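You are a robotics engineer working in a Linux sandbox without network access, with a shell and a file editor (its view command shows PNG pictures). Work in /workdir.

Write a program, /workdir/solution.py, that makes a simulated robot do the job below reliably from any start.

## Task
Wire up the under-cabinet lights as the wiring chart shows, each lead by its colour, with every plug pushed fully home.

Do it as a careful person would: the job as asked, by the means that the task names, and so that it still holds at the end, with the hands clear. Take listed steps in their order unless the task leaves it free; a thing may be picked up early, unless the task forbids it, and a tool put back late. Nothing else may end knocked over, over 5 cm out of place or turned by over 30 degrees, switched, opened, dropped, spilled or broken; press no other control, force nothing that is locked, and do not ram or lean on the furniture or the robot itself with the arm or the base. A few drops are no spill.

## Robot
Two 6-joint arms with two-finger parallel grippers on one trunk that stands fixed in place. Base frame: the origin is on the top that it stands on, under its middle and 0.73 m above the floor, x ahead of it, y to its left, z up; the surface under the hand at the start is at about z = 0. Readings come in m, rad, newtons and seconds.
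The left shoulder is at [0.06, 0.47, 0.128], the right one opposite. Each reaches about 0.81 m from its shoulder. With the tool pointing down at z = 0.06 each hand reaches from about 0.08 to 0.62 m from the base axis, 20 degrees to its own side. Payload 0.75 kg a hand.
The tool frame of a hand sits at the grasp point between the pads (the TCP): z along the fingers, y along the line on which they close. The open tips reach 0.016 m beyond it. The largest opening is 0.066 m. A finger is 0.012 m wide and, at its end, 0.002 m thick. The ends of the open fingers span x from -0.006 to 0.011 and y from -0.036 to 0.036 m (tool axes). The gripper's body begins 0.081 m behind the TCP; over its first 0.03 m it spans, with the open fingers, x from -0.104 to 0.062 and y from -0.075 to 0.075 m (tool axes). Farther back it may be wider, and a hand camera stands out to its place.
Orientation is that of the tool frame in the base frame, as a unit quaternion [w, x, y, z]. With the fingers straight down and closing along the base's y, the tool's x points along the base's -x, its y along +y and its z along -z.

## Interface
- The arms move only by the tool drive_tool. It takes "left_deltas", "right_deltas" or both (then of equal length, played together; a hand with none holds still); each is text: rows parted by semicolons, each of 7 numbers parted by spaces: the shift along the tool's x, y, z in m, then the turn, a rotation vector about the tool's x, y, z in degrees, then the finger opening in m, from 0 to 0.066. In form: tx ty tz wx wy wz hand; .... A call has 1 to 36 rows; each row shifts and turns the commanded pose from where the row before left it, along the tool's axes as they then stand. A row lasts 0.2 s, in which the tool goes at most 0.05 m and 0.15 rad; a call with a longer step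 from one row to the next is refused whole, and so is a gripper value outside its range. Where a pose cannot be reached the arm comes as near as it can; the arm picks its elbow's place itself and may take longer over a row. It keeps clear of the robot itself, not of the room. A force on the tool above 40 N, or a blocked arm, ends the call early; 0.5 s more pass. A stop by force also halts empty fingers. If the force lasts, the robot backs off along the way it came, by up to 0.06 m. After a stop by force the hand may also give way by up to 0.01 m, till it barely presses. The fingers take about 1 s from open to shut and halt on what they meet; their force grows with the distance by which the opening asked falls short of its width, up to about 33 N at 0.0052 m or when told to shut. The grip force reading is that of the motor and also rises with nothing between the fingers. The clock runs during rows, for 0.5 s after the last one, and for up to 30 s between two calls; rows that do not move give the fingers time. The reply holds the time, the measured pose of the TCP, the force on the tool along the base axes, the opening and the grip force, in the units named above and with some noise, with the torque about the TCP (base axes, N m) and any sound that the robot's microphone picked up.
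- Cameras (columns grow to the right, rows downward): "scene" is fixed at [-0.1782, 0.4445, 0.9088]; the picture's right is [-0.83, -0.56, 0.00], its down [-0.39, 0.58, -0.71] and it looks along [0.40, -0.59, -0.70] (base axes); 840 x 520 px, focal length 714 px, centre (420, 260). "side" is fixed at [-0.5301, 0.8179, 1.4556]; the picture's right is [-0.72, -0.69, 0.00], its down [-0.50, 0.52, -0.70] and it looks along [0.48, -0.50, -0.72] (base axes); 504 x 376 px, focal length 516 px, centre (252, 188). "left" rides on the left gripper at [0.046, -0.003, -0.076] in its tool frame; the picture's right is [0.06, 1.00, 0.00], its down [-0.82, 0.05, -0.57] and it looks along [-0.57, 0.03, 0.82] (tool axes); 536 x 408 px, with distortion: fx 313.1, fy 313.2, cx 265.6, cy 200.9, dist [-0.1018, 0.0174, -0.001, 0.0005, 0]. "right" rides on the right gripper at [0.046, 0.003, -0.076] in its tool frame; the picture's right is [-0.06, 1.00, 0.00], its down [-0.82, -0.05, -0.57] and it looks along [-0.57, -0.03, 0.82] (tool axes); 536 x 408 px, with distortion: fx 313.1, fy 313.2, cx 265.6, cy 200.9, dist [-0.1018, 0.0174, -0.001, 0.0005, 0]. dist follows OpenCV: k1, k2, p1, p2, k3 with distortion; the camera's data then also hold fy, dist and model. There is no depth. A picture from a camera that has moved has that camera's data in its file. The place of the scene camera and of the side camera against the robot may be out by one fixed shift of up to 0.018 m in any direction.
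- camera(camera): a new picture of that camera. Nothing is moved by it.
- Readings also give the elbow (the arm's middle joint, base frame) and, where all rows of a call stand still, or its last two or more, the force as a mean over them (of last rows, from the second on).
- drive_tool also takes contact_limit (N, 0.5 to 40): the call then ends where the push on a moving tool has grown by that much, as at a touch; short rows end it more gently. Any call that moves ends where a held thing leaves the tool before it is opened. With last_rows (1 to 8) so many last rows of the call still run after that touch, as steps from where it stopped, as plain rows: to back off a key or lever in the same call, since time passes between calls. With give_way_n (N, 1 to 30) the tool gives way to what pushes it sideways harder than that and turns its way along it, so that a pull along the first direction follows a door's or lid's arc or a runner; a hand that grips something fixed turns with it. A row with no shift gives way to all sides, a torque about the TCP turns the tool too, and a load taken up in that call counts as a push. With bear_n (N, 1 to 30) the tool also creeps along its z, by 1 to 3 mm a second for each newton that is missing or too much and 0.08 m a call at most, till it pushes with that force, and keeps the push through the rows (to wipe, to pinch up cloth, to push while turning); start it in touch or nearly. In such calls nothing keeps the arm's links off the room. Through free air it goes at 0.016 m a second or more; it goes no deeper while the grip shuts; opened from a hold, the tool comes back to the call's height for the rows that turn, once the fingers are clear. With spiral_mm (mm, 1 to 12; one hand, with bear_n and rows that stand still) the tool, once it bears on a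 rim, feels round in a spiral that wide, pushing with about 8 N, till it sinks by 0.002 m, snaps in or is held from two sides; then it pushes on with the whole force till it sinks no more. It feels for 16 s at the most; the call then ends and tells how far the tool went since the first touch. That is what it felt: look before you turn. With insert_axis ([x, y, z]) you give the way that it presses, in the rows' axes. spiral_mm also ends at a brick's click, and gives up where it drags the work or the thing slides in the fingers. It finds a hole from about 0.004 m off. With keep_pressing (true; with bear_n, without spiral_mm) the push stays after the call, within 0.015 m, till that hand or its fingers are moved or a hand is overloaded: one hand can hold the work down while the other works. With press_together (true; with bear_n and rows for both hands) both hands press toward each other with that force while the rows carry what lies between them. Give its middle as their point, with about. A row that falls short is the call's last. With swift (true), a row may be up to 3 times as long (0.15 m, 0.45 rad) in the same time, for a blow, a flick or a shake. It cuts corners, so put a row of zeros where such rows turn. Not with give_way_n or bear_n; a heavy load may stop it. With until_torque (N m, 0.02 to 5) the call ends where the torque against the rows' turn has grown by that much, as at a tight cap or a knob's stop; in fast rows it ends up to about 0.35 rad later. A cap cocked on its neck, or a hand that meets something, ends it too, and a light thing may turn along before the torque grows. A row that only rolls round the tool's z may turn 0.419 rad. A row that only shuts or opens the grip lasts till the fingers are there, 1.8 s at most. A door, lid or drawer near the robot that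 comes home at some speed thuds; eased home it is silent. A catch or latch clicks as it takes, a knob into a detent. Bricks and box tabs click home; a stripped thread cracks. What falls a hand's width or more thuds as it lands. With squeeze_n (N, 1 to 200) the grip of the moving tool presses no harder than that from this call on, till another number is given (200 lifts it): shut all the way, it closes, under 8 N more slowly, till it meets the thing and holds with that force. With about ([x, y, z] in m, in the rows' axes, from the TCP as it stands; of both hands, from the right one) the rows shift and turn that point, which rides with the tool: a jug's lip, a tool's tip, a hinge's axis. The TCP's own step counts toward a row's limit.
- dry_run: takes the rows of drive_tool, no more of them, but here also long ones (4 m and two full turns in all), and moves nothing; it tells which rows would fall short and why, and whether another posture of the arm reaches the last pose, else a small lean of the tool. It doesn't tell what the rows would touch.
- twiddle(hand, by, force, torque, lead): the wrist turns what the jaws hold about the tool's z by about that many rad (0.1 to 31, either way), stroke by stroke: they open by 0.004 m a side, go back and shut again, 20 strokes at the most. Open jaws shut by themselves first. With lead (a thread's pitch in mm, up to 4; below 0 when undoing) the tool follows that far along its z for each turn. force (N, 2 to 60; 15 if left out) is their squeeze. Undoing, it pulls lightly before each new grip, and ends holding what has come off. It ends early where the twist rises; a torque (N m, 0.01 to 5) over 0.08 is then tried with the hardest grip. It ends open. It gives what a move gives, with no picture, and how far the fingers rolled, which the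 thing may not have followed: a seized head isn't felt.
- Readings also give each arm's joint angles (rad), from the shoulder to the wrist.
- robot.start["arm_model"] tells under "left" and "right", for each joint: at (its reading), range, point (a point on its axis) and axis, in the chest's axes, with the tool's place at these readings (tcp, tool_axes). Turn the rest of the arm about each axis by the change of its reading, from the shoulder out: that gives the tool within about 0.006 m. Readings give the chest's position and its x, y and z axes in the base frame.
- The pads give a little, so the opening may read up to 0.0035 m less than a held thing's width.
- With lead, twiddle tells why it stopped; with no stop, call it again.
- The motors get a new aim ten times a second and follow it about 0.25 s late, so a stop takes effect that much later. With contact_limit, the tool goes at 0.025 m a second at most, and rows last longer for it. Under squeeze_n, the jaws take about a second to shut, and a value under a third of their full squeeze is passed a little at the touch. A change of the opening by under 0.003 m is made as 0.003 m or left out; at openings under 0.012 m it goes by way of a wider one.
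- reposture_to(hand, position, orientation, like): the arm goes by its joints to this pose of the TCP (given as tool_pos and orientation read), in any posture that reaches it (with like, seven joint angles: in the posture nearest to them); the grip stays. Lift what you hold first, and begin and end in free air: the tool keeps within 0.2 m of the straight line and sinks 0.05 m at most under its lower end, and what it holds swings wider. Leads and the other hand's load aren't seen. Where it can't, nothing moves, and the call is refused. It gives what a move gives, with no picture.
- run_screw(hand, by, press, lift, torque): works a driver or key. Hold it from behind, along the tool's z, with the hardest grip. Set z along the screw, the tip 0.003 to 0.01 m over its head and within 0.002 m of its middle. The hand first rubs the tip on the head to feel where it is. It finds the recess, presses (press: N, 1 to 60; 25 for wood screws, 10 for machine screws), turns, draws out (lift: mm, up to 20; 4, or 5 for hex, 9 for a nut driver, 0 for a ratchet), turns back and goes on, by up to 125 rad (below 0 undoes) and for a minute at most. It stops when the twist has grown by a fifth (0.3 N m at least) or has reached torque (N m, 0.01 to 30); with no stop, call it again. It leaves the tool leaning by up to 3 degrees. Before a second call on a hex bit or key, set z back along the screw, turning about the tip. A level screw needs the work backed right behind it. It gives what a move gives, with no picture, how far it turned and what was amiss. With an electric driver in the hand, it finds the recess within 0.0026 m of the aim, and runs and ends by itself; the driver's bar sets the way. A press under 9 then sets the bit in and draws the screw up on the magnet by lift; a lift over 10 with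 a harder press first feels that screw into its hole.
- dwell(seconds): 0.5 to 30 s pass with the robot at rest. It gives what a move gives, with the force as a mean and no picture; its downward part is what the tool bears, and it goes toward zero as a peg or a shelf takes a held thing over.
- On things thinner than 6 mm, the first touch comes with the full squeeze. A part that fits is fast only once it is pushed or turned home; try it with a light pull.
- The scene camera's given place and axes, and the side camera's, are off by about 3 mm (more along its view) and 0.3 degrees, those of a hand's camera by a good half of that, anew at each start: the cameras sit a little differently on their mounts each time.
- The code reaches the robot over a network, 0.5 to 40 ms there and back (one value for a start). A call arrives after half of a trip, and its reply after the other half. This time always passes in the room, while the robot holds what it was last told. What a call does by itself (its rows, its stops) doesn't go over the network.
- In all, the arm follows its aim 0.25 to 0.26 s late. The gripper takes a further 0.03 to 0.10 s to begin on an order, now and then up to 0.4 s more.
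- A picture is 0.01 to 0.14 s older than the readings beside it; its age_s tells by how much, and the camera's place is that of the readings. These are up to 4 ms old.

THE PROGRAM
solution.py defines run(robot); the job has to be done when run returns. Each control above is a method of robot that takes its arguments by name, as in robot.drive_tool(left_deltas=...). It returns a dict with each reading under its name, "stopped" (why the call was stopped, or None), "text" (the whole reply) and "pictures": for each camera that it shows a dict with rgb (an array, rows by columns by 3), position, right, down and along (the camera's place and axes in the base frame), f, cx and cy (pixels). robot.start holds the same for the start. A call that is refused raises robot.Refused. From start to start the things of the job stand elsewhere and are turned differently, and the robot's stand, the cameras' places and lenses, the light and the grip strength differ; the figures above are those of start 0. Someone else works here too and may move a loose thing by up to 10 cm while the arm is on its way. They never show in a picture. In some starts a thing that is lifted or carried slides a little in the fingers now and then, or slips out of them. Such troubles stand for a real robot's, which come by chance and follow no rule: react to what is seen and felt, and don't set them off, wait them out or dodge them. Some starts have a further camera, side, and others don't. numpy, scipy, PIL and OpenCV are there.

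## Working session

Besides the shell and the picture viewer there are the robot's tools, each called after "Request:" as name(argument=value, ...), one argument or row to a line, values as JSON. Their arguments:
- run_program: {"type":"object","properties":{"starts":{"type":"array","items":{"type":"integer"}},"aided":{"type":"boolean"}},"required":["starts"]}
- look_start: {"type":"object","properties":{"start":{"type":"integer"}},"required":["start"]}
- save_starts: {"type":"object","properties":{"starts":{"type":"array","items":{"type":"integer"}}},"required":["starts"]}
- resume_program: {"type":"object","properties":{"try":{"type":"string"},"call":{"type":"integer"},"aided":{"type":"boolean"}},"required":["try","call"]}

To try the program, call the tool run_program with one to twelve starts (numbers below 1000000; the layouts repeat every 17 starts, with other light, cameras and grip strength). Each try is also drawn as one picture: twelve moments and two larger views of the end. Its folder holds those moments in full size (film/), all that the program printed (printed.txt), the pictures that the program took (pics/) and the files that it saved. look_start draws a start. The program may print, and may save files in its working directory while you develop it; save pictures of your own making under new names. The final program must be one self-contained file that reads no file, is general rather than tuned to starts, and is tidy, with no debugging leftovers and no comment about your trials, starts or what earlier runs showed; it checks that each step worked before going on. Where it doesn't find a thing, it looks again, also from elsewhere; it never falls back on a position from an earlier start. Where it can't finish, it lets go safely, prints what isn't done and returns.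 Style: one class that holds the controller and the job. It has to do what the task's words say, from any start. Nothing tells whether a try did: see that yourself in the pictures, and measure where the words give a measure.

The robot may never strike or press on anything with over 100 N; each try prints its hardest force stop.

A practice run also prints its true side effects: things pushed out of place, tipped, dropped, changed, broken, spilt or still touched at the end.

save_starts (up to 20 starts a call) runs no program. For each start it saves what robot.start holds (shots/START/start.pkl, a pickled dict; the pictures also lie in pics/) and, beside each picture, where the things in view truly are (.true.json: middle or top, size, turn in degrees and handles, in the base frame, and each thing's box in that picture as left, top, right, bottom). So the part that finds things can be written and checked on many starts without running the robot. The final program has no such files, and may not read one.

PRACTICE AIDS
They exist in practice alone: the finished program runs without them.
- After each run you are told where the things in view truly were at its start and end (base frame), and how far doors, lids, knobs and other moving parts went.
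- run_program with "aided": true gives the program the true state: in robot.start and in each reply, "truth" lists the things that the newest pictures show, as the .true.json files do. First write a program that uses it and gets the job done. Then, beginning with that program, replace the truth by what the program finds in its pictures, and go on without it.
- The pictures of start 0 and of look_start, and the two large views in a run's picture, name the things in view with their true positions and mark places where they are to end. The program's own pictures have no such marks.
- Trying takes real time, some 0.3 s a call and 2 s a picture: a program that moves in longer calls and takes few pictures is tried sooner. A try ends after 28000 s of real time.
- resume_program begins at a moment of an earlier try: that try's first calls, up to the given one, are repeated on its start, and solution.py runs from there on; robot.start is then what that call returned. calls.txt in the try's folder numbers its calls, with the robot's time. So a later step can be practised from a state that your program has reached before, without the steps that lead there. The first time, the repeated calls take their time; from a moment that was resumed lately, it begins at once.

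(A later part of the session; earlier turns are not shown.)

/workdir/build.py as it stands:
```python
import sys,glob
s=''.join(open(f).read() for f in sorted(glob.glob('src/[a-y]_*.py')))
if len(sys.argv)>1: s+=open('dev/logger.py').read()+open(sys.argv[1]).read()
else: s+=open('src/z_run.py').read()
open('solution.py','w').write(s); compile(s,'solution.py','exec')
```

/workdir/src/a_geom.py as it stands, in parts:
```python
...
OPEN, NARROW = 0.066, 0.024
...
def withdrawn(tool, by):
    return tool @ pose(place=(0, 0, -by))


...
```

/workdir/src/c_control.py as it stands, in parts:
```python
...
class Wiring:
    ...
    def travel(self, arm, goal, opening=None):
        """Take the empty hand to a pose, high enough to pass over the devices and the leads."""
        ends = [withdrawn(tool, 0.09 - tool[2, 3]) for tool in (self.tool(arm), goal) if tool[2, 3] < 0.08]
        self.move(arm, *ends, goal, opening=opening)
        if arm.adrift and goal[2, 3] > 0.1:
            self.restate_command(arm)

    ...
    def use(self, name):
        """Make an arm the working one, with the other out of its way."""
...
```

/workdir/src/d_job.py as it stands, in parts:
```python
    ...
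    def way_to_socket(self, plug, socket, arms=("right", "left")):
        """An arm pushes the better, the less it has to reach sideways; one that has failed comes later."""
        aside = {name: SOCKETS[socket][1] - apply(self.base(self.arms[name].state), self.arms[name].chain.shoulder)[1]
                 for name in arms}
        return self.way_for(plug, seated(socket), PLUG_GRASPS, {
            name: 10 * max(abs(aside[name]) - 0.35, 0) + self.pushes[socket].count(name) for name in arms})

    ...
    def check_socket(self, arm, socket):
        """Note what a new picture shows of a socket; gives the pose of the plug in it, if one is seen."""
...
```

```bash
cd /workdir; cat src/c_control.py
```

```text
# ---------------------------------------------------------------- the controller and the job

# An arm's calibration: the base's x, y, z and yaw in the rail's frame, the joints' fixed
# offsets, the camera's error on its mount and the joints' play, which changes as they move.
BASE, OFFSET, MOUNT, PLAY = slice(0, 4), slice(4, 10), slice(10, 16), slice(16, 22)
SPREAD = np.r_[0.02, 0.02, 0.002, np.radians([2.0, 0.7, 0.7, 0.7, 3.5, 3.5, 3.5]),
               0.002, 0.002, 0.002, np.radians([0.25] * 3), np.radians([0.3] * 6)]

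# How far a plug may be from where it is expected: flat on the table, propped up by a cable, in the
# fingers and in its socket; and the poses from which to search for a propped or a slipped one.
LYING_SPREAD = np.r_[0.008, 0.008, 0.0012, np.radians([3.0, 3.0, 8.0])]
PROPPED_SPREAD = np.r_[0.006, 0.006, 0.012, np.radians([25.0, 20.0, 8.0])]
HELD_SPREAD = np.r_[0.003, 0.001, 0.002, np.radians([0.7, 3.0, 0.7])]
SEATED_SPREAD = np.r_[0.004, 0.001, 0.0005, np.radians([2.0, 1.5, 3.0])]
PROPPED = [np.array([0, 0, z, roll, pitch, 0])
           for z, roll, pitch in product((0, 0.005, 0.011, 0.018, 0.026), (0, -0.5, 0.5), (0, -0.35, 0.35))]
SLIPPED = [np.array([x, 0, z, 0, pitch, 0])
           for x, z, pitch in product((0, -0.004, 0.004), (0, -0.004, 0.004), (0, -0.15, 0.15, -0.3, 0.3))]
# A carried lead has caught when the arm's soft first joint trails by so many rad, or at this force.
SNAG_LAG, SNAG_FORCE = 0.04, 28
# Where to look for loose plugs: x, y and how late to try the place.
STATIONS = ([(-0.19, y, 0.0) for y in np.linspace(-0.27, 0.33, 5)]
            + [(-0.11, y, 0.5) for y in (-0.28, -0.195, -0.045, 0.105, 0.255)]
            + [(-0.27, y, 0.8) for y in np.linspace(-0.1, 0.33, 4)] + [(-0.17, 0.41, 2.0)])
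# Grasps of a plug, low or clear of a cable on the table, and grasps of a cable; each with its cost.
PLUG_GRASPS = [Record(hold=grasp(tilt, along, 0.0045 if high else 0.001), along=along, high=high,
                      cost=abs(tilt - 25) / 25 + 40 * abs(along - PLACES[0]))
               for tilt, along, high in product((25, 20, 30, 15, 35, 10, 40), PLACES, (False, True))]
CABLE_GRASPS = [Record(hold=pose(turn("z", flip + skew)) @ grasp(tilt, 0, 0), along=0, high=False,
                       cost=abs(tilt) / 30 + abs(skew) / 40)
                for tilt, skew, flip in product((0, 15, -15, 30), (0, 25, -25), (0, 180))]
# How far the hand stays from what stands round it, and the cost of clutter from which a plug is first pulled clear.
MARGIN, CROWDED = 0.003, 1.6
# The long leads go in first, so that they are not dragged across the short ones once these hang from the rail.
ORDER = ["red", "yellow", "blue", "black", "white"]
MOST_STEPS, MOST_ROWS = 60, 36
# The farthest that a command may lie beyond the hand before the arm counts as blocked.
REACH_BEYOND = 0.057
# Turns about the pin, in rad, that keep a plug from jamming.
ROCKING = np.radians(1.8) * np.repeat([(0, 0, 0), (0, 0, 1), (0, 0, -1), (0, 1, 0), (0, -1, 0), (0, 0, 0)], 2, axis=0)


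class Wiring:
    def __init__(self, robot):
        self.robot = robot
        self.now = robot.start
        self.arms = {name: self.make_arm(name) for name in ("right", "left")}
        self.working = None
        self.filled, self.snapped, self.home = set(), set(), set()
        self.pushes = {socket: [] for socket in SOCKETS}
        self.draws = dict.fromkeys(CHART, 0)
        self.loose = []
        self.failures = []
        self.widths = [0.0109]
        self.table = blank_map()

    # ------------------------------------------------------------ the arms

    def make_arm(self, name):
        start = self.robot.start
        arm = Record(name=name, opening=OPEN, sag=np.zeros(6), calibrated=False, adrift=False, held=None,
                     chain=make_chain(start["arm_model"][name], np.array(start["chest position"])),
                     state=np.zeros(len(SPREAD)), covariance=np.diag(SPREAD ** 2))
        self.take_readings(arm)
        arm.command, arm.joints_at_look = arm.read, arm.joints
        view = make_view(start["pictures"][name])
        arm.mount = inv(arm.read) @ view.given
        arm.rest = tool_pose((0.32, np.sign(arm.chain.shoulder[1]) * 0.42, 0.3), 0, 0)
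        self.measure_fingers(arm, view)
        return arm

    def take_readings(self, arm):
        w, x, y, z = self.now[arm.name + "_orientation"]
        arm.read = pose(Rotation.from_quat([x, y, z, w]).as_matrix(), self.now[arm.name + "_tool_pos"])
        arm.joints = np.array(self.now[arm.name + "_joint angles"])[JOINTS]
        arm.force = np.array(self.now[arm.name + "_force"])
        arm.gap = self.now[arm.name + "_opening"]

    @staticmethod
    def base(state):
        return twist(np.r_[state[:3], 0, 0, state[3]])

    def tool(self, arm, state=None):
        """Where the hand truly is."""
        state = arm.state if state is None else state
        return (self.base(state) @ forward(arm.chain, arm.joints + state[OFFSET] + state[PLAY])
                @ inv(forward(arm.chain, arm.joints)) @ arm.read)

    def mount(self, arm, state=None):
        return arm.mount @ twist((arm.state if state is None else state)[MOUNT])

    def joints_for(self, arm, tool):
        """The joint readings at which the hand is truly at that pose."""
        return (backward(arm.chain, inv(self.base(arm.state)) @ tool)
                - arm.state[OFFSET] - arm.state[PLAY])

    @staticmethod
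    def room(arm, joints):
        """How far the joints are from their stops, a straight elbow and a straight wrist."""
        low, high = arm.chain.range.T
        return min((joints - low).min(), (high - joints).min(), joints[2] - 0.3, joints[4] - 0.2)

    @staticmethod
    def deltas(arm, path):
        """The rows that take the arm's command along the path."""
        steps = [untwist(inv(start) @ goal) for start, goal in zip([arm.command] + path, path)]
        rows = [" ".join("%.6f" % v for v in (*step[:3], *np.degrees(step[3:]), arm.opening)) for step in steps]
        return {arm.name + "_deltas": ";".join(rows)}

    def drive(self, arm, path, opening=None):
        """Command the poses of the path, one a row; gives why it was stopped, if it was."""
        arm.opening = arm.opening if opening is None else opening
        path = [row for start, goal in zip([arm.command] + path, path) for row in self.route(arm, start, goal, 0.048)]
        for first in range(0, len(path), MOST_ROWS):
            part = path[first:first + MOST_ROWS]
            self.now = self.robot.drive_tool(**self.deltas(arm, part))
            self.take_readings(arm)
            arm.command = part[-1]
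            if "snap" in self.now["text"] and arm.held:
                self.note_snap(arm)
            if self.now["stopped"] or "out of reach" in self.now["text"]:
                arm.command, arm.adrift = arm.read, True
                return self.now["stopped"] or "the hand cannot get there"
        return None

    def restate_command(self, arm):
        """After a stop the commanded pose is only roughly known; give it anew, as a whole pose."""
        arm.adrift = False
        x, y, z, w = Rotation.from_matrix(arm.command[:3, :3]).as_quat().tolist()
        self.now = self.robot.reposture_to(hand=arm.name, position=arm.command[:3, 3].tolist(),
                                           orientation=[w, x, y, z], like=list(self.now[arm.name + "_joint angles"]))
        self.take_readings(arm)

    def within_reach(self, arm, *tools):
        """Ask the robot whether the hand can go through these poses without meeting its body."""
        path = self.path_through(arm, tools, 0.04)[1:]
        rows = self.deltas(arm, path[::-(len(path) // MOST_ROWS + 1)][::-1])
        return "fall short" not in self.robot.dry_run(**rows)["text"]

    def route(self, arm, start, goal, step=0.04):
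        """Rows from one commanded pose to another: straight if the arm allows, else by its joints."""
        limits = step, min(6 * step, 0.13)
        change = untwist(inv(start) @ goal)
        count = int((np.linalg.norm(change.reshape(2, 3), axis=1) / limits).max()) + 1
        if count == 1:
            return [goal]
        path = [start @ twist(change * k / count) for k in range(count + 1)]
        joints = np.array([backward(arm.chain, target) for target in path])
        if (np.abs(np.diff(joints, axis=0)).max() < 0.3
                and all(self.room(arm, between) > -0.08 for between in joints[1:-1])):
            return path[1:]
        while True:
            path = [start] + [forward(arm.chain, between)
                              for between in np.linspace(joints[0], joints[-1], count + 1)[1:-1]] + [goal]
            steps = np.array([untwist(inv(a) @ b) for a, b in zip(path, path[1:])])
            if (np.linalg.norm(steps.reshape(-1, 2, 3), axis=2) <= limits).all():
                return path[1:]
            count += 1

    def path_through(self, arm, tools, step):
        """The poses, as the joints will read them, from the present one through the given ones."""
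        path = [arm.read]
        for tool in tools:
            path += self.route(arm, path[-1], forward(arm.chain, self.joints_for(arm, tool)), step)
        return path

    def follow(self, arm, path, opening=None, free=True):
        """Go along a path, each joint's command leading it by what its sag and friction take."""
        path = path[1:-1] + self.route(arm, path[-2], path[-1], 0.012)
        passed = backward(arm.chain, arm.read)
        sides = np.clip((backward(arm.chain, arm.command) - passed - arm.sag) / FRICTION, -1, 1)
        commands = []
        for target in path:
            joints = backward(arm.chain, target)
            moving = np.abs(joints - passed) > 0.001
            sides, passed = np.where(moving, np.sign(joints - passed), sides), np.where(moving, joints, passed)
            commands.append(forward(arm.chain, joints + arm.sag + sides * FRICTION))
        stopped = self.drive(arm, commands + commands[-1:], opening)
        if stopped:
            raise RuntimeError(stopped)
        if free:
            short = np.clip(joints - backward(arm.chain, arm.read), -0.015, 0.015)
            arm.sag = np.clip(arm.sag + 0.6 * short, -0.035, 0.035)

    def move(self, arm, *tools, opening=None, step=0.04, free=True):
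        self.follow(arm, self.path_through(arm, tools, step), opening, free)

    def settle(self, arm, tool, tolerance, opening=None):
        """Move gently to a pose, and again while the hand is off it by more than the tolerance."""
        for _ in range(3):
            self.move(arm, tool, opening=opening, step=0.008)
            if np.linalg.norm((self.tool(arm) - tool)[:3, 3]) < tolerance:
                break

    def haul(self, arm, *tools):
        """Move a held lead in short stretches, giving way if it catches; tells whether it got there."""
        path = self.path_through(arm, tools, 0.03)
        for stretch in range(1, len(path)):
            self.follow(arm, [arm.read, path[stretch]])
            lag = backward(arm.chain, arm.command) - arm.joints
            if abs(lag[0]) > SNAG_LAG or np.linalg.norm(arm.force) > SNAG_FORCE:
                arm.sag[0] = 0
                self.follow(arm, [arm.read, path[max(stretch - 2, 0)]], free=False)
                return False
        return True

    def grip(self, arm, opening):
        self.drive(arm, [arm.command] * 2, opening)

    def travel(self, arm, goal, opening=None):
        """Take the empty hand to a pose, high enough to pass over the devices and the leads."""
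        ends = [withdrawn(tool, 0.09 - tool[2, 3]) for tool in (self.tool(arm), goal) if tool[2, 3] < 0.08]
        self.move(arm, *ends, goal, opening=opening)
        if arm.adrift and goal[2, 3] > 0.1:
            self.restate_command(arm)

    def park(self, arm):
        self.travel(arm, self.base(arm.state) @ arm.rest, OPEN)

    def use(self, name):
        """Make an arm the working one, with the other out of its way."""
        arm = self.arms[name]
        if self.working is not arm:
            self.park(self.working)
            if not arm.calibrated:
                arm.state[BASE] = self.working.state[BASE]
            self.working = arm
            self.park(arm)
        if not arm.calibrated and not self.calibrate(arm):
            raise RuntimeError("the %s hand's camera does not see the rail" % name)
        return arm

    # ------------------------------------------------------------ looking

    def find_rail(self):
        """Find the rail in the fixed cameras' pictures, or else from the right hand."""
        arm = self.working = self.arms["right"]
        pictures = [picture for name, picture in self.robot.start["pictures"].items() if name not in self.arms]
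        for y in (-0.2, -0.05, -0.35, None):
            found = [find_rail_on_table(make_view(picture)) for picture in pictures]
            for rail, _ in sorted(found, key=lambda result: -result[1]):
                for each in self.arms.values():
                    each.state[BASE] = np.r_[inv(rail)[:3, 3], -np.radians(heading(rail))]
                if self.calibrate(arm):
                    return True
            if y is not None:
                self.move(arm, self.base(arm.state) @ tool_pose((0.28, y, 0.3), 0, 5))
                pictures = [self.robot.camera(camera=arm.name)["pictures"][arm.name]]
        raise RuntimeError("the rail with the sockets is not in view")

    def calibrate(self, arm):
        """Look at the rail from three places; tells whether it was seen."""
        first, second, close = (-0.1, 0.14, 0.03) if arm.name == "right" else (0.32, 0.22, 0.26)
        for y in (first, second):
            self.move(arm, tool_pose((-0.08, y, 0.22), 0, 20), opening=OPEN)
            self.look(arm)
        if arm.calibrated:
            self.move(arm, tool_pose((-0.07, close, 0.11), 0, 35))
            self.look(arm)
        return arm.calibrated

    def measure_fingers(self, arm, view):
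        """Learn from the fingers' edges how the camera sits on the hand."""
        result = fit(view, lambda state: inv(self.mount(arm, state)), arm.state, arm.covariance,
                     lambda seen, reach: match_fingers(view, seen, reach, arm.gap), (24, 12, 6, 4, 3))
        arm.fingers_known = result.share > 0.75
        if arm.fingers_known:
            arm.state, arm.covariance = result.state, result.covariance

    def look(self, arm):
        """A picture from the hand; what it shows of the rail corrects the arm's calibration."""
        view = make_view(self.robot.camera(camera=arm.name)["pictures"][arm.name])
        arm.read = view.given @ inv(arm.mount)
        if not arm.fingers_known:
            self.measure_fingers(arm, view)
        if arm.held:
            self.measure_held(arm, view)
        fingers = view.hidden = finger_mask(view, self.mount(arm), arm.gap, 3 if arm.fingers_known else 20)
        kept = np.ones(len(SPREAD))
        kept[PLAY] = 0.9 * np.exp(-np.abs(arm.joints - arm.joints_at_look).max() / 0.2)
        arm.joints_at_look = arm.joints
        arm.state = kept * arm.state
        arm.covariance = np.outer(kept, kept) * arm.covariance + np.diag((1 - kept ** 2) * SPREAD ** 2)

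        def model(state):
            return inv(self.tool(arm, state) @ self.mount(arm, state))

        def matcher(seen, reach):
            return match_rail(view, seen, reach, [name for name in SOCKETS if name not in self.filled])

        for socket in self.filled:
            hide_plug(view, model(arm.state) @ seated(socket), 3)
        if arm.held:
            hide_plug(view, inv(self.mount(arm)) @ arm.held.pose, 2)
        start, reaches = None, (8, 4, 2)
        if not arm.calibrated:
            rough, _ = aim_at_rail(view, model(arm.state), 12)
            start, reaches = state_for(model, rough, arm.state, arm.covariance), (14, 10, 8, 6, 4, 2)
        result = fit(view, model, arm.state, arm.covariance, matcher, reaches, start)
        view.located = result.share > (0.35 if arm.calibrated else 0.6) and result.support > 12 and result.surprise < 7
        if view.located:
            arm.state, arm.covariance, arm.calibrated = result.state, result.covariance, True
        view.pose, view.hidden = inv(model(arm.state)), fingers
        return view

    def measure_held(self, arm, view):
        """See how the plug sits in the fingers; a poor match leaves what is known as it is."""
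        held = arm.held
        searches = [([untwist(inv(held.gripped) @ held.pose)], HELD_SPREAD, (8, 5, 3, 2), 22),
                    (SLIPPED, 2 * HELD_SPREAD, (8, 5, 3, 2), 38)]
        if held.colour == "black":
            # It is as dark as the fingers and the devices, so it is searched for only against the table.
            view.hidden = finger_mask(view, self.mount(arm), arm.gap, 0)
            if apply(self.tool(arm) @ held.pose, TIP)[0] > -0.04:
                searches = [(searches[0][0], HELD_SPREAD, (5, 3, 2), 22)]
        for starts, spread, reaches, least in searches:
            result = fit_plug(view, inv(self.mount(arm)) @ held.gripped, held.colour, spread, reaches, starts)
            if result.share > 0.78 and result.support > least or result.support > 80 and starts is SLIPPED:
                held.pose = held.gripped @ twist(result.state)
                return

    def look_down(self, spot, distance):
        """Map the table round a spot from above, with whichever hand gets there."""
        for arm in (self.working, *self.arms.values()):
            if self.viewpoint(arm, spot, distance) is not None:
                self.use(arm.name)
                self.travel(arm, self.viewpoint(arm, spot, distance), OPEN)
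                break
        view = self.look(self.working)
        for socket in self.filled:
            hide_plug(view, inv(view.pose) @ seated(socket), 2)
        table = table_map(view)
        merge(self.table, table)
        return table

    def viewpoint(self, arm, spot, distance):
        """A pose over a spot of the table, leaning toward the shoulder no more than reach demands."""
        spot = np.r_[np.clip(spot[:2], (-0.33, -0.28), (-0.06, 0.42)), 0.0]
        outward = spot[:2] - apply(self.base(arm.state), arm.chain.shoulder)[:2]
        spot[:2] += unit(outward) * max(0.22 - np.linalg.norm(outward), 0)
        axis = unit(np.cross(np.r_[outward, 0], [0, 0, 1]))
        for lean in np.radians(np.arange(0, 46, 5)):
            tool = twist(np.r_[spot, lean * axis]) @ tool_pose((0, 0, distance), 0, -10)
            if self.room(arm, self.joints_for(arm, tool)) > 0.15:
                return tool
        return None
```

```bash
cd /workdir; sed -n 1,260p src/d_job.py
```

```text
    def survey(self):
        """Find the loose plugs, looking first where they were last seen."""
        wanted = {colour: len(self.free_sockets(colour)) for colour in CHART}
        stations, found, self.table = list(STATIONS), [], blank_map()
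        while stations:
            sure = [plug for plug in found if plug.score > 0.65 or not self.failures_at(plug)
                    and any(old.colour == plug.colour and apart(old.pose, plug.pose) < 0.006 for old in self.loose)]
            missing = [colour for colour in CHART if sum(plug.colour == colour for plug in sure) < wanted[colour]]
            if not missing:
                break
            clues = [old.pose[1, 3] for old in self.loose if old.colour in missing
                     and not any(apart(old.pose, plug.pose) < 0.02 for plug in sure)]
            here = self.tool(self.working)[1, 3]
            station = min(stations, key=lambda s: s[2] + 0.2 * abs(s[1] - here)
                          + min((abs(s[1] - y) for y in clues), default=0))
            stations.remove(station)
            table = self.look_down(station, 0.18)
            found = best_plugs(found + [plug for colour in missing for plug in find_plugs(table, colour)
                                        if gap_to(plug.pose[None, :3, 3], self.fixtures()) > MARGIN], wanted)
        self.loose = found

    def look_closely(self, plug):
        """See a plug from straight above, and what lies beside it."""
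        for shift in ((0, 0), (-0.025, 0.025), (-0.025, -0.025)):
            table = self.look_down(plug.pose[:2, 3] + shift, 0.11)
            near = [other for other in find_plugs(table, plug.colour) if apart(other.pose, plug.pose) < 0.025]
            if near:
                best = max(near, key=lambda other: other.score)
                if best.score > plug.score - 0.1 or apart(best.pose, plug.pose) < 0.005:
                    plug.pose, plug.clutter = best.pose, best.clutter
                    return
        raise RuntimeError("the %s plug is no longer where it was" % plug.colour)

    def follow_cable(self, plug, length):
        """Trace a plug's cable for that length, looking along it as far as is needed."""
        cable = []
        for _ in range(5):
            traced = trace_cable(self.table.leads[plug.colour], plug.pose, length)
            if cable and len(traced) <= len(cable):
                break
            cable = traced or [plug.pose]
            self.look_down(cable[-1][:2, 3], 0.13)
        return traced

    # ------------------------------------------------------------ planning

    def free_sockets(self, colour):
        return [socket for socket in CHART[colour] if socket not in self.filled]

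    def failures_at(self, plug):
        return sum(apart(plug.pose, failure) < 0.02 for failure in self.failures)

    def strain(self, arm, tool):
        """A cost that grows as a pose, or the way to it, nears the end of the arm's reach."""
        room = min(self.room(arm, self.joints_for(arm, each)) for each in (tool, withdrawn(tool, 0.07)))
        return 4 * max(0.3 - room, 0) if room > 0.04 else np.inf

    def nearness(self, frame):
        """A cost that grows as a place nears the foot of an arm, where the hand has no room."""
        shoulders = apply(self.base(self.working.state), [arm.chain.shoulder for arm in self.arms.values()])
        return 15 * max(0.19 - np.linalg.norm(shoulders[:, :2] - frame[:2, 3], axis=1).min(), 0)

    def fixtures(self):
        """The boxes of what stands round the leads, the robot's own feet included."""
        places = [np.zeros(2)] + [arm.chain.shoulder[:2] for arm in self.arms.values()]
        feet = [apply(self.base(self.working.state), [*place, 0]) for place in places]
        return [*SURROUNDINGS, *(part[:2] for part in RAIL_PARTS),
                *(foot + [(-half, -half, 0), (half, half, top)]
                  for foot in feet for half, top in ((0.1, 0.02), (0.07, 0.3)))]

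    def way_for(self, thing, target, grasps, arm_costs):
        """The best arm and grasp to take a thing to a pose; its cost is infinite if there is none."""
        boxes = self.fixtures() + [plug_box(socket) for socket in self.filled if apart(seated(socket), target) > 0.001]
        best = Record(cost=np.inf, crowding=np.inf)
        hanging = any(abs(SOCKETS[socket][1] - thing.pose[1, 3]) < 0.035 for socket in self.filled)
        for name, option in product(arm_costs, grasps):
            arm, (beside, blocked) = self.arms[name], thing.clutter[option.along]
            over = option.high and not (hanging and thing.pose[0, 3] > -0.1)
            crowding = 12 * blocked + (3 if over else 12) * beside + 0.6 * option.high
            cost = option.cost + crowding + arm_costs[name] + 0.5 * (arm is not self.working)
            ends = upright(thing.pose) @ option.hold, target @ option.hold
            for end in ends:
                cost += self.strain(arm, end) if cost < best.cost else 0
            if cost < best.cost and all(gap_to(apply(withdrawn(end, by), HAND), boxes) > MARGIN
                                        for end, by in product(ends, (0, 0.03, 0.06))):
                best = Record(cost=cost, crowding=crowding, arm=arm, hold=option.hold, start=ends[0], end=ends[1])
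        return best

    def way_to_socket(self, plug, socket, arms=("right", "left")):
        """An arm pushes the better, the less it has to reach sideways; one that has failed comes later."""
        aside = {name: SOCKETS[socket][1] - apply(self.base(self.arms[name].state), self.arms[name].chain.shoulder)[1]
                 for name in arms}
        return self.way_for(plug, seated(socket), PLUG_GRASPS, {
            name: 10 * max(abs(aside[name]) - 0.35, 0) + self.pushes[socket].count(name) for name in arms})

    def free_spots(self, plugs):
        """Places to pull one plug to, or both plugs of a lead, each with its cost."""
        colour, width = plugs[0].colour, 0.025 * len(plugs)
        middle = np.mean([plug.pose for plug in plugs], axis=0)
        others = np.maximum(self.table.taken - self.table.leads[colour], 0)
        earlier = self.order()[:self.order().index(colour)]
        for x, y in product(np.arange(-0.1, -0.25, -0.015), middle[1, 3] + np.arange(-0.12, 0.13, 0.03)):
            spot, back = lying(x, y, 0), middle[0, 3] - x
            if apart(spot, middle) > 0.04 and (back > 0.02 or len(plugs) == 1) and abs(y - 0.04) < 0.34:
                yield (4 * abs(back) + 8 * abs(y - middle[1, 3]) + 2 * (back <= 0.02)
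                       + 15 * cover(others, spot, (-0.04, 0.03), (-width, width))
                       + sum(apart(spot, other.pose) < width + 0.015 for other in self.loose)
                       + sum(in_loop((x, y + side * (width - 0.025)), lead, 0.04)
                             for side in (1, -1) for lead in earlier)), spot[:3, 3], spot[:3, 3] - middle[:3, 3]

    def way_to_draw(self, plugs, cable, ideal):
        """Where to take a cable, about that far along it, and where to pull it so that its plugs come to lie free."""
        colour = plugs[0].colour
        anchors = [seated(socket) for socket in CHART[colour] if socket in self.filled]
        others = np.maximum(self.table.taken - self.table.leads[colour], 0)
        grips, options = [], []
        for index, frame in list(enumerate(cable))[2::2]:
            length = TIP[0] + STRIDE * (index + 1)
            around = (max(cover(self.table.taken, frame, (-0.009, 0.009), (side * 0.006, side * 0.018))
                          for side in (1, -1)), cover(others, frame, (-0.009, 0.009), (-0.006, 0.006)))
            grips.append(Record(pose=frame, length=length, clutter={0: around},
                                cost=25 * abs(length - ideal) + 12 * sum(around) + self.nearness(frame)))
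        grips.sort(key=lambda grip: grip.cost)
        for grip, (cost, spot, shift) in product(grips[:6], self.free_spots(plugs)):
            outward = unit(unit(shift) - [shift[0] < -0.02, 0, 0])
            target = pose(grip.pose[:3, :3], spot + (grip.length - 0.008) * outward)
            if all(apart(target, anchor) < 0.85 * (LEAD_LENGTH[colour] - grip.length) for anchor in anchors):
                options.append((grip.cost + cost + self.nearness(target), grip, target))
        for _, grip, target in sorted(options, key=lambda option: option[0])[:80]:
            way = self.way_for(grip, target, CABLE_GRASPS, dict.fromkeys(self.arms, 0))
            way.lift = [0, 0, 0.04 if len(plugs) == 2 else 0.015]
            if way.cost < way.crowding + 2.5 and (way.arm is not self.working or self.within_reach(
                    way.arm, withdrawn(way.start, 0.04), shifted(way.start, [0, 0, -0.002]),
                    shifted(way.start, way.lift), shifted(way.end, way.lift), way.end)):
                return way
        return None

    def order(self):
        """The leads in the order in which they are to be plugged in."""
        def rank(colour):
            plugs = [plug for plug in self.loose if plug.colour == colour]
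            setbacks = sum(self.failures_at(plug) for plug in plugs) // 4 + (not plugs)
            return bool(self.free_sockets(colour)), setbacks, len(self.free_sockets(colour)), ORDER.index(colour)

        return sorted(CHART, key=rank)

    def choose(self):
        """The loose plug to take next, and its socket; a plug is not taken past its twin."""
        for colour in self.order():
            plugs = sorted((plug for plug in self.loose if plug.colour == colour), key=lambda plug: -plug.pose[1, 3])
            if len(plugs) == 2:
                options = [(apart(plug.pose, seated(socket)) + 0.1 * self.failures_at(plug) + self.nearness(plug.pose)
                            + 10 * max(0.05 - side * (SOCKETS[socket][1] - twin.pose[1, 3]), 0), plug, socket)
                           for plug, twin, socket, side in zip(plugs, plugs[::-1], CHART[colour], (1, -1))]
            else:
                options = [(apart(plug.pose, seated(socket)), plug, socket)
                           for plug, socket in product(plugs, self.free_sockets(colour))]
            if options:
                return min(options, key=lambda option: option[0])[1:]
        return None, None

    def hidden_plug(self):
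        """A loose plug that is out of sight, placed by its cable."""
        for colour in sorted(CHART, key=self.draws.get):
            twins = [seated(socket) for socket in CHART[colour] if socket in self.filled]
            if len(twins) < 2:
                end = cable_end(self.table.leads[colour], (twins or [lying(-0.2, 0, 0)])[0], 0.5 - 0.2 * len(twins))
                if end is not None:
                    return Record(colour=colour, pose=end)
        raise RuntimeError("no loose plug is in view")

    def in_the_way(self, colour):
        """The plugs of a loose lead over which this lead would come to hang, if there is one."""
        plugs = sorted(self.loose, key=lambda plug: plug.pose[1, 3])
        for plug in plugs:
            if (plug.colour != colour and in_loop(plug.pose[:2, 3], colour, 0.025)
                    and len(self.free_sockets(plug.colour)) == 2 and self.draws[plug.colour] < 2):
                return [other for other in plugs if other.colour == plug.colour]
        return None

    # ------------------------------------------------------------ handling a lead

    def pinch_cable(self, arm, tool):
        """Feel down to the table astride a cable, and shut the fingers on it."""
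        self.travel(arm, withdrawn(tool, 0.04), 0.03)
        for deepest in (-0.005, -0.009):
            self.settle(arm, shifted(tool, [0, 0, 0.012]), 0.003, 0.03)
            self.move(arm, shifted(tool, [0, 0, 0.006]), step=0.003)
            free = arm.force[2]
            for height in np.arange(0.003, deepest, -0.0015):
                self.move(arm, shifted(tool, [0, 0, height]), free=False)
                if arm.force[2] > free + 6:
                    break
            self.grip(arm, 0)
            if arm.gap > 0.0008:
                return
            self.grip(arm, 0.03)
        self.move(arm, withdrawn(tool, 0.04))
        raise RuntimeError("the fingers have missed the cable")

    def draw_clear(self, *plugs):
        """Pull a plug to a free place by its cable, or both by the lead's middle; tells whether that was possible."""
        colour = plugs[0].colour
        self.draws[colour] += 1
        ideal = LEAD_LENGTH[colour] / 2 if len(plugs) == 2 else 0.06
        way = self.way_to_draw(plugs, self.follow_cable(plugs[0], ideal + 0.05), ideal)
        if way is None:
            return False
        arm = self.use(way.arm.name)
        self.pinch_cable(arm, way.start)
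        self.draws[colour] += 1
        self.haul(arm, shifted(way.start, way.lift), shifted(way.end, way.lift))
        self.move(arm, shifted(self.tool(arm), [0, 0, way.end[2, 3] + 0.008 - self.tool(arm)[2, 3]]), step=0.012)
        self.release(arm)
        return True

    def measure_lying(self, arm, plug, first):
        """Correct a loose plug's pose from a new picture; at first it may be far off, or propped up."""
        view = self.look(arm)
        seen = inv(view.pose) @ plug.pose
        result = fit_plug(view, seen, plug.colour, LYING_SPREAD, (8, 4, 2))
        if first or result.share < 0.6:
            result = fit_plug(view, seen, plug.colour, LYING_SPREAD, (20, 14, 10, 6, 4, 2))
            propped = fit_plug(view, seen, plug.colour, PROPPED_SPREAD, (12, 8, 5, 3, 2), PROPPED)
            if propped.share > 0.7 and propped.merit > result.merit + 3:
                result = propped
        if result.share < 0.45 or result.support < 25:
            raise RuntimeError("the %s plug is not under the hand" % plug.colour)
        plug.pose = plug.pose @ twist(result.state)
        ray = plug.pose[:3, 3] - view.pose[:3, 3]
        plug.pose = shifted(plug.pose, ray / ray[2] * max(-0.001 - apply(plug.pose, PLUG_PARTS[0])[:, 2].min(), 0))

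    def close_on(self, arm, plug, hold):
        """Shut the fingers on a plug and nothing else, and note where it must then sit in them."""
        self.grip(arm, 0)
        if arm.gap < 0.008:
            raise RuntimeError("the fingers have missed the %s plug" % plug.colour)
        self.widths.append(arm.gap)
        if arm.gap > min(np.median(self.widths) + 0.00035, 0.0128):
            raise RuntimeError("the fingers hold more than the %s plug" % plug.colour)
        miss = untwist(hold @ inv(self.tool(arm)) @ upright(plug.pose)) * [1, 0, 1, 0, 1, 0]
        arm.held = Record(colour=plug.colour, gripped=inv(hold) @ twist(miss), pose=inv(hold) @ twist(miss))

    def pick(self, arm, plug, socket, way):
        """Take a loose plug from the sides, and lift it."""
        self.travel(arm, withdrawn(way.start, 0.045), 0.04)
        self.measure_lying(arm, plug, True)
        way = self.way_to_socket(plug, socket, [arm.name])
        if way.cost == np.inf:
            raise RuntimeError("the %s plug cannot be reached" % plug.colour)
        for _ in range(3):
            self.move(arm, withdrawn(upright(plug.pose) @ way.hold, 0.02), opening=NARROW, step=0.01)
            self.measure_lying(arm, plug, False)
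            if np.linalg.norm((withdrawn(upright(plug.pose) @ way.hold, 0.02) - self.tool(arm))[:3, 3]) < 0.003:
                break
        self.settle(arm, upright(plug.pose) @ way.hold, 0.002)
        self.close_on(arm, plug, way.hold)
        tip = apply(plug.pose, TIP)
        if any(abs(SOCKETS[other][1] - tip[1]) < 0.03 for other in self.filled) and tip[0] > -0.045:
```

```bash
cd /workdir; sed -n 260,500p src/d_job.py
```

```text
        if any(abs(SOCKETS[other][1] - tip[1]) < 0.03 for other in self.filled) and tip[0] > -0.045:
            self.move(arm, shifted(self.tool(arm), [-0.045 - tip[0], 0, 0.004]), step=0.01, free=False)
        self.move(arm, withdrawn(self.tool(arm), 0.035), step=0.01)
        self.look_at_held(arm)

    def look_at_held(self, arm):
        """Check that the plug is still well in the fingers, and see where it is."""
        if arm.gap < 0.008:
            raise RuntimeError("the %s plug has slipped out of the fingers" % arm.held.colour)
        self.look(arm)
        if arm.gap > 0.0128 or not 3 < np.degrees(np.arcsin(arm.held.pose[2, 0])) < 50:
            raise RuntimeError("the %s plug has turned in the fingers" % arm.held.colour)

    def carry(self, arm, target):
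        """Take the held plug over the leads, to above and before the target; tells whether it got there."""
        return self.haul(arm, *(pose(end[:3, :3], (min(end[0, 3], -0.055), end[1, 3], 0.055)) @ inv(arm.held.pose)
                                for end in (self.tool(arm) @ arm.held.pose, target)))

    def release(self, arm):
        arm.held = None
        self.grip(arm, float(np.clip(arm.gap + 0.013, NARROW, OPEN)))
        self.move(arm, withdrawn(self.tool(arm), 0.045), step=0.012)

    def tip(self, arm, socket):
        """Where the held plug's pin ends, from the socket's mouth."""
        return apply(self.tool(arm) @ arm.held.pose, TIP) - SOCKETS[socket]

    def holding(self, arm, socket, depth, aside):
        """The hand's pose with the held plug's pin that deep in the socket."""
        return shifted(seated(socket, depth), np.r_[0, aside]) @ inv(arm.held.pose)

    def pressing(self, arm, tool, force):
        """The command with which the hand, at that pose, slides on and pushes straight toward the rail."""
        pin = apply(arm.held.pose, TIP)
        joints = self.joints_for(arm, tool)
        lag = arm.sag + FRICTION * np.sign(self.joints_for(arm, shifted(tool, (0.002, 0, 0))) - joints)
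        lever = jacobian(lambda at: apply(self.base(arm.state) @ forward(arm.chain, at + arm.state[OFFSET]), pin),
                         joints)[0]
        strain = force * lever / STIFFNESS
        while True:
            command = forward(arm.chain, joints + lag + strain)
            if np.linalg.norm((command - arm.read)[:3, 3]) < REACH_BEYOND or np.abs(strain).max() < 0.001:
                return command
            strain[np.abs(strain).argmax()] *= 0.97

    def line_up(self, arm, socket, aside):
        """Bring the pin to just before the socket's mouth; tells whether it is there."""
        for depth, tolerance in ((-0.02, 0.01), (-0.009, 0.003), (-0.003, 0.0012)):
            for _ in range(6):
                self.move(arm, self.holding(arm, socket, depth, aside), step=-0.7 * depth + 0.002)
                self.look_at_held(arm)
                miss = np.linalg.norm(self.tip(arm, socket)[1:] - aside)
                if miss < tolerance:
                    break
        return miss < 0.004

    def note_snap(self, arm):
        """A snap was heard: the held plug has gone home."""
        for socket in CHART[arm.held.colour]:
            if np.linalg.norm(self.tip(arm, socket)) < 0.025:
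                for known in (self.filled, self.snapped, self.home):
                    known.add(socket)

    def push(self, arm, socket, aside=(0, 0)):
        """Push harder and harder, rocking the plug, till it snaps home or shows that it has missed."""
        trim = np.zeros(3)
        for force in range(4, 34, 3):
            tool = self.holding(arm, socket, min(self.tip(arm, socket)[0] + 0.001, PIN_LENGTH), aside)
            stopped = self.drive(arm, [self.pressing(arm, swung(tool, SOCKETS[socket], trim + rock), force)
                                       for rock in ROCKING])
            if socket in self.home or stopped or arm.gap < 0.008:
                break
            self.look(arm)
            tip = self.tip(arm, socket)
            if socket not in self.filled and (np.linalg.norm(tip[1:]) > 0.0045 or tip[0] < 0.003 and force >= 7):
                break
            if force >= 7:
                self.filled.add(socket)
            trim = np.clip(trim - 0.6 * untwist(self.tool(arm) @ arm.held.pose)[3:], -0.06, 0.06)
        if not stopped:
            self.drive(arm, [self.pressing(arm, self.tool(arm), less) for less in np.linspace(force, -2, 8)[1:]])

    def plug_in(self, arm, socket):
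        """Try the held plug in its socket, a little to the sides too, till its pin goes in."""
        for aside in 0.0012 * np.array([(0, 0), (0, 0), (0, 1), (0, -1), (1, 0), (-1, 0)]):
            if self.line_up(arm, socket, aside):
                self.move(arm, self.holding(arm, socket, 0.004, aside), step=0.002, free=False)
                self.look_at_held(arm)
                self.push(arm, socket, aside)
                if socket in self.filled:
                    return
            self.move(arm, shifted(self.tool(arm), [-0.045 - self.tip(arm, socket)[0], 0, 0]), step=0.006, free=False)
            self.look_at_held(arm)
        raise RuntimeError("the pin does not find the socket '%s'" % socket)

    def check_socket(self, arm, socket):
        """Note what a new picture shows of a socket; gives the pose of the plug in it, if one is seen."""
        view = self.look(arm)
        seen = inv(view.pose)
        result = fit_plug(view, seen @ seated(socket), LEAD_FOR[socket], SEATED_SPREAD, (6, 4, 2),
                          [np.r_[short, np.zeros(5)] for short in (0, -0.003, -0.006)])
        if result.share < 0.9 and match_socket(view, seen, SOCKETS[socket], 4) is not None:
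            for known in (self.filled, self.snapped, self.home):
                known.discard(socket)
            self.pushes[socket].clear()
            return None
        if result.share < 0.6 or result.support < 40:
            return None
        if result.state[0] > -0.0007 and (socket in self.snapped or len(self.pushes[socket]) > 2):
            self.home.add(socket)
        elif result.state[0] < (-0.002 if result.share > 0.9 else -0.0035):
            self.home.discard(socket)
        return seated(socket) @ twist(result.state)

    def press_home(self, socket):
        """Take a new grip on a plug that is part of the way in, and push it again."""
        plug = Record(colour=LEAD_FOR[socket], pose=seated(socket, 0.006), clutter=NO_CLUTTER)
        way = self.way_to_socket(plug, socket)
        self.pushes[socket].append(way.arm.name)
        arm = self.use(way.arm.name)
        self.travel(arm, withdrawn(way.start, 0.045), NARROW)
        for by in (0.02, 0.02, 0):
            measured = self.check_socket(arm, socket)
            if socket in self.home or socket not in self.filled:
                return
            plug.pose = plug.pose if measured is None else measured
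            self.settle(arm, withdrawn(upright(plug.pose) @ way.hold, by), 0.002)
        self.close_on(arm, plug, way.hold)
        self.look(arm)
        self.push(arm, socket)
        self.release(arm)
        self.check_socket(arm, socket)

    def put_down(self, arm):
        """Lay the held plug on a free spot near where it is."""
        plug = self.tool(arm) @ arm.held.pose
        if plug[0, 3] > -0.045:
            self.move(arm, shifted(self.tool(arm), [-0.05 - plug[0, 3], 0, 0]), step=0.006, free=False)
        spots = [lying(min(plug[0, 3], -0.085) - back, plug[1, 3] + side, heading(plug))
                 for back, side in product((0, 0.025, 0.05), (0, -0.025, 0.025))]
        self.carry(arm, min(spots, key=lambda spot: apart(spot, plug)
                            + cover(self.table.taken, spot, (-0.03, 0.025), (-0.02, 0.02))))
        plug = self.tool(arm) @ arm.held.pose
        spot = lying(*plug[:2, 3], heading(plug))
        self.failures += [spot, spot]
        for height in (0.015, 0.003):
            self.move(arm, shifted(spot, [0, 0, height]) @ inv(arm.held.pose), step=0.01, free=height > 0.01)

    def let_go(self):
        """Put down what the working hand holds, unless it is in a socket, and lift the hand clear."""
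        arm = self.working
        if arm.opening >= NARROW:
            return
        try:
            self.grip(arm, 0)
            if (arm.held and arm.gap > 0.008
                    and all(np.abs(self.tip(arm, socket) - [0.008, 0, 0]).max() > 0.005 for socket in self.filled)):
                self.put_down(arm)
        finally:
            self.release(arm)

    # ------------------------------------------------------------ the job

    def wire_one(self):
        """Take one loose plug to its socket, or clear the way for that."""
        self.survey()
        plug, socket = self.choose()
        if plug is None:
            if not self.draw_clear(self.hidden_plug()):
                raise RuntimeError("a hidden plug cannot be pulled out")
            return
        obstacle = self.in_the_way(plug.colour)
        if obstacle and self.draw_clear(*obstacle):
            return
        failures = self.failures_at(plug)
        self.failures.append(plug.pose)
        self.look_closely(plug)
        way = self.way_to_socket(plug, socket)
        draw_first = failures % 2 == 0 if way.crowding > CROWDED else failures % 3 == 2
        if (draw_first or way.cost == np.inf) and self.draw_clear(plug):
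            return
        if way.cost == np.inf:
            raise RuntimeError("the %s plug cannot be reached" % plug.colour)
        arm = self.use(way.arm.name)
        self.pick(arm, plug, socket, way)
        if not self.carry(arm, seated(socket)):
            raise RuntimeError("the %s lead has caught on something" % plug.colour)
        self.plug_in(arm, socket)
        self.failures.pop()
        self.loose = [other for other in self.loose if other is not plug]
        self.pushes[socket].append(arm.name)
        self.release(arm)
        self.check_socket(arm, socket)

    def inspect(self):
        """Look at every plug in the rail once more."""
        for socket in SOCKETS:
            plug = Record(pose=seated(socket), clutter=NO_CLUTTER)
            way = self.way_for(plug, plug.pose, PLUG_GRASPS, {name: 5 * (name != "right") for name in self.arms})
            arm = self.use(way.arm.name)
            self.travel(arm, withdrawn(way.start, 0.06), OPEN)
            self.check_socket(arm, socket)

    def next_step(self):
        """Do the next thing that is needed; tells whether the job is done."""
        self.let_go()
        short = min(self.filled - self.home, key=lambda socket: (len(self.pushes[socket]), socket), default=None)
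        if short and (len(self.pushes[short]) < 4 or len(self.filled) == len(SOCKETS)):
            self.press_home(short)
        elif len(self.filled) < len(SOCKETS):
            self.wire_one()
        else:
            self.inspect()
            return len(self.home) == len(SOCKETS)
        return False

    def attempt(self, step):
        """Run a step, and report the trouble if it meets any."""
        try:
            return step()
        except (RuntimeError, self.robot.Refused) as trouble:
            print("Trouble:", trouble)
            return False

    def run(self):
        try:
            if self.attempt(self.find_rail):
                for _ in range(MOST_STEPS):
                    if self.attempt(self.next_step):
                        break
        finally:
            self.attempt(self.let_go)
            if self.working.calibrated:
                self.attempt(lambda: self.park(self.working))
            for socket in SOCKETS:
                if socket not in self.home:
                    print("Not done: the %s lead is %s '%s'." % (
                        LEAD_FOR[socket], "not fully home in" if socket in self.filled else "not plugged into", socket))
```

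```bash
cd /workdir; cat dev/logger.py; cat lg.sh rg.sh; ls runs | tail -20; df -h /workdir | tail -1; du -sh runs; nproc
```

```text
import pickle, time
np.set_printoptions(precision=4, suppress=True, linewidth=170)
LOG = open('log.txt', 'w')
def say(*a):
    print(*a, file=LOG, flush=True)
class Logger:
    def __init__(s, robot):
        s.r = robot; s.start = robot.start; s.Refused = robot.Refused; s.f = open('calls_000.pkl', 'wb'); s.n = 0; s.truth = robot.start.get('truth')
        pickle.dump(('start', {}, robot.start), s.f)
    def __getattr__(s, name):
        def call(**k):
            o = getattr(s.r, name)(**k); s.n += 1
            if s.n%80==0: s.f = open('calls_%03d.pkl'%(s.n//80), 'wb')
            pickle.dump((name, k, o), s.f); s.f.flush()
            if o.get('truth'): s.truth = o['truth']
            extra = [l for l in o['text'].split('\n') if not l.startswith(('left_', 'right_', 'chest', 'clock', 'left joints allow', 'right joints allow', 'stops so far'))]
            if name not in ('camera','dry_run') and (extra or o['stopped']): say('   call', s.n, name, {a: b for a, b in k.items() if 'deltas' not in a}, o['stopped'], extra)
            return o
        return call
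#!/bin/bash
# lg.sh RUN PATTERN : compact log view
grep -E "$2" runs/$1/log.txt | sed -e 's/stopped in row.*measured one/STOP/' -e 's/ gap 0.010.//' -e 's/drive_tool {} None//' | tr -s ' ' | cut -c1-${3:-130}
#!/bin/bash
# rg.sh RUN a b : log lines in a call range
awk -v a=$2 -v b=$3 '$1>=a && $1<=b' runs/$1/log.txt | sed -e 's/stopped in row.*measured one/STOP/' -e 's/ gap 0.010.//' -e 's/ sur [0-9.]*//' | tr -s ' ' | cut -c1-${4:-170}
008_start1
008_start3
008_start5
009_start1
009_start5
009_start6
010_start102
010_start103
010_start104
010_start106
010_start109
010_start111
010_start112
010_start113
010_start114
010_start115
010_start116
010_start117
011_start117
012_start117
/dev/vda        252G  4.7G   77G   6% /
2.8G	runs
2
```

```bash
cd /workdir; python3 - <<'E'
p='src/d_job.py'; s=open(p).read()
s=s.replace('''        way = self.way_to_socket(plug, socket)
        self.pushes[socket].append(way.arm.name)
        arm = self.use(way.arm.name)
        self.travel(arm, withdrawn(way.start, 0.045), NARROW)
''','''        way = self.way_to_socket(plug, socket)
        self.pushes[socket].append(way.arm and way.arm.name)
        if way.arm is None:
            raise RuntimeError("the plug in '%s' cannot be reached" % socket)
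        arm = self.use(way.arm.name)
        self.travel(arm, withdrawn(way.start, 0.045), NARROW)
''')
s=s.replace('''            arm = self.use(way.arm.name)
            self.travel(arm, withdrawn(way.start, 0.06), OPEN)
            self.check_socket(arm, socket)
''','''            if way.arm:
                self.travel(self.use(way.arm.name), withdrawn(way.start, 0.06), OPEN)
                self.check_socket(way.arm, socket)
''')
s=s.replace('''"""The best arm and grasp to take a thing to a pose; its cost is infinite if there is none."""''','''"""The best arm and grasp to take a thing to a pose; it has no arm if there is no way."""''')
s=s.replace("best = Record(cost=np.inf, crowding=np.inf)","best = Record(cost=np.inf, crowding=np.inf, arm=None)")
s=s.replace("if way.cost == np.inf:","if way.arm is None:").replace("(draw_first or way.cost == np.inf)","(draw_first or way.arm is None)")
open(p,'w').write(s)
E
grep -n "np.inf" src/d_job.py; python3 build.py dev/full.py; rm -rf runs/00[1-7]_*/pics
```

```text
57:        return 4 * max(0.3 - room, 0) if room > 0.04 else np.inf
75:        best = Record(cost=np.inf, crowding=np.inf, arm=None)
```

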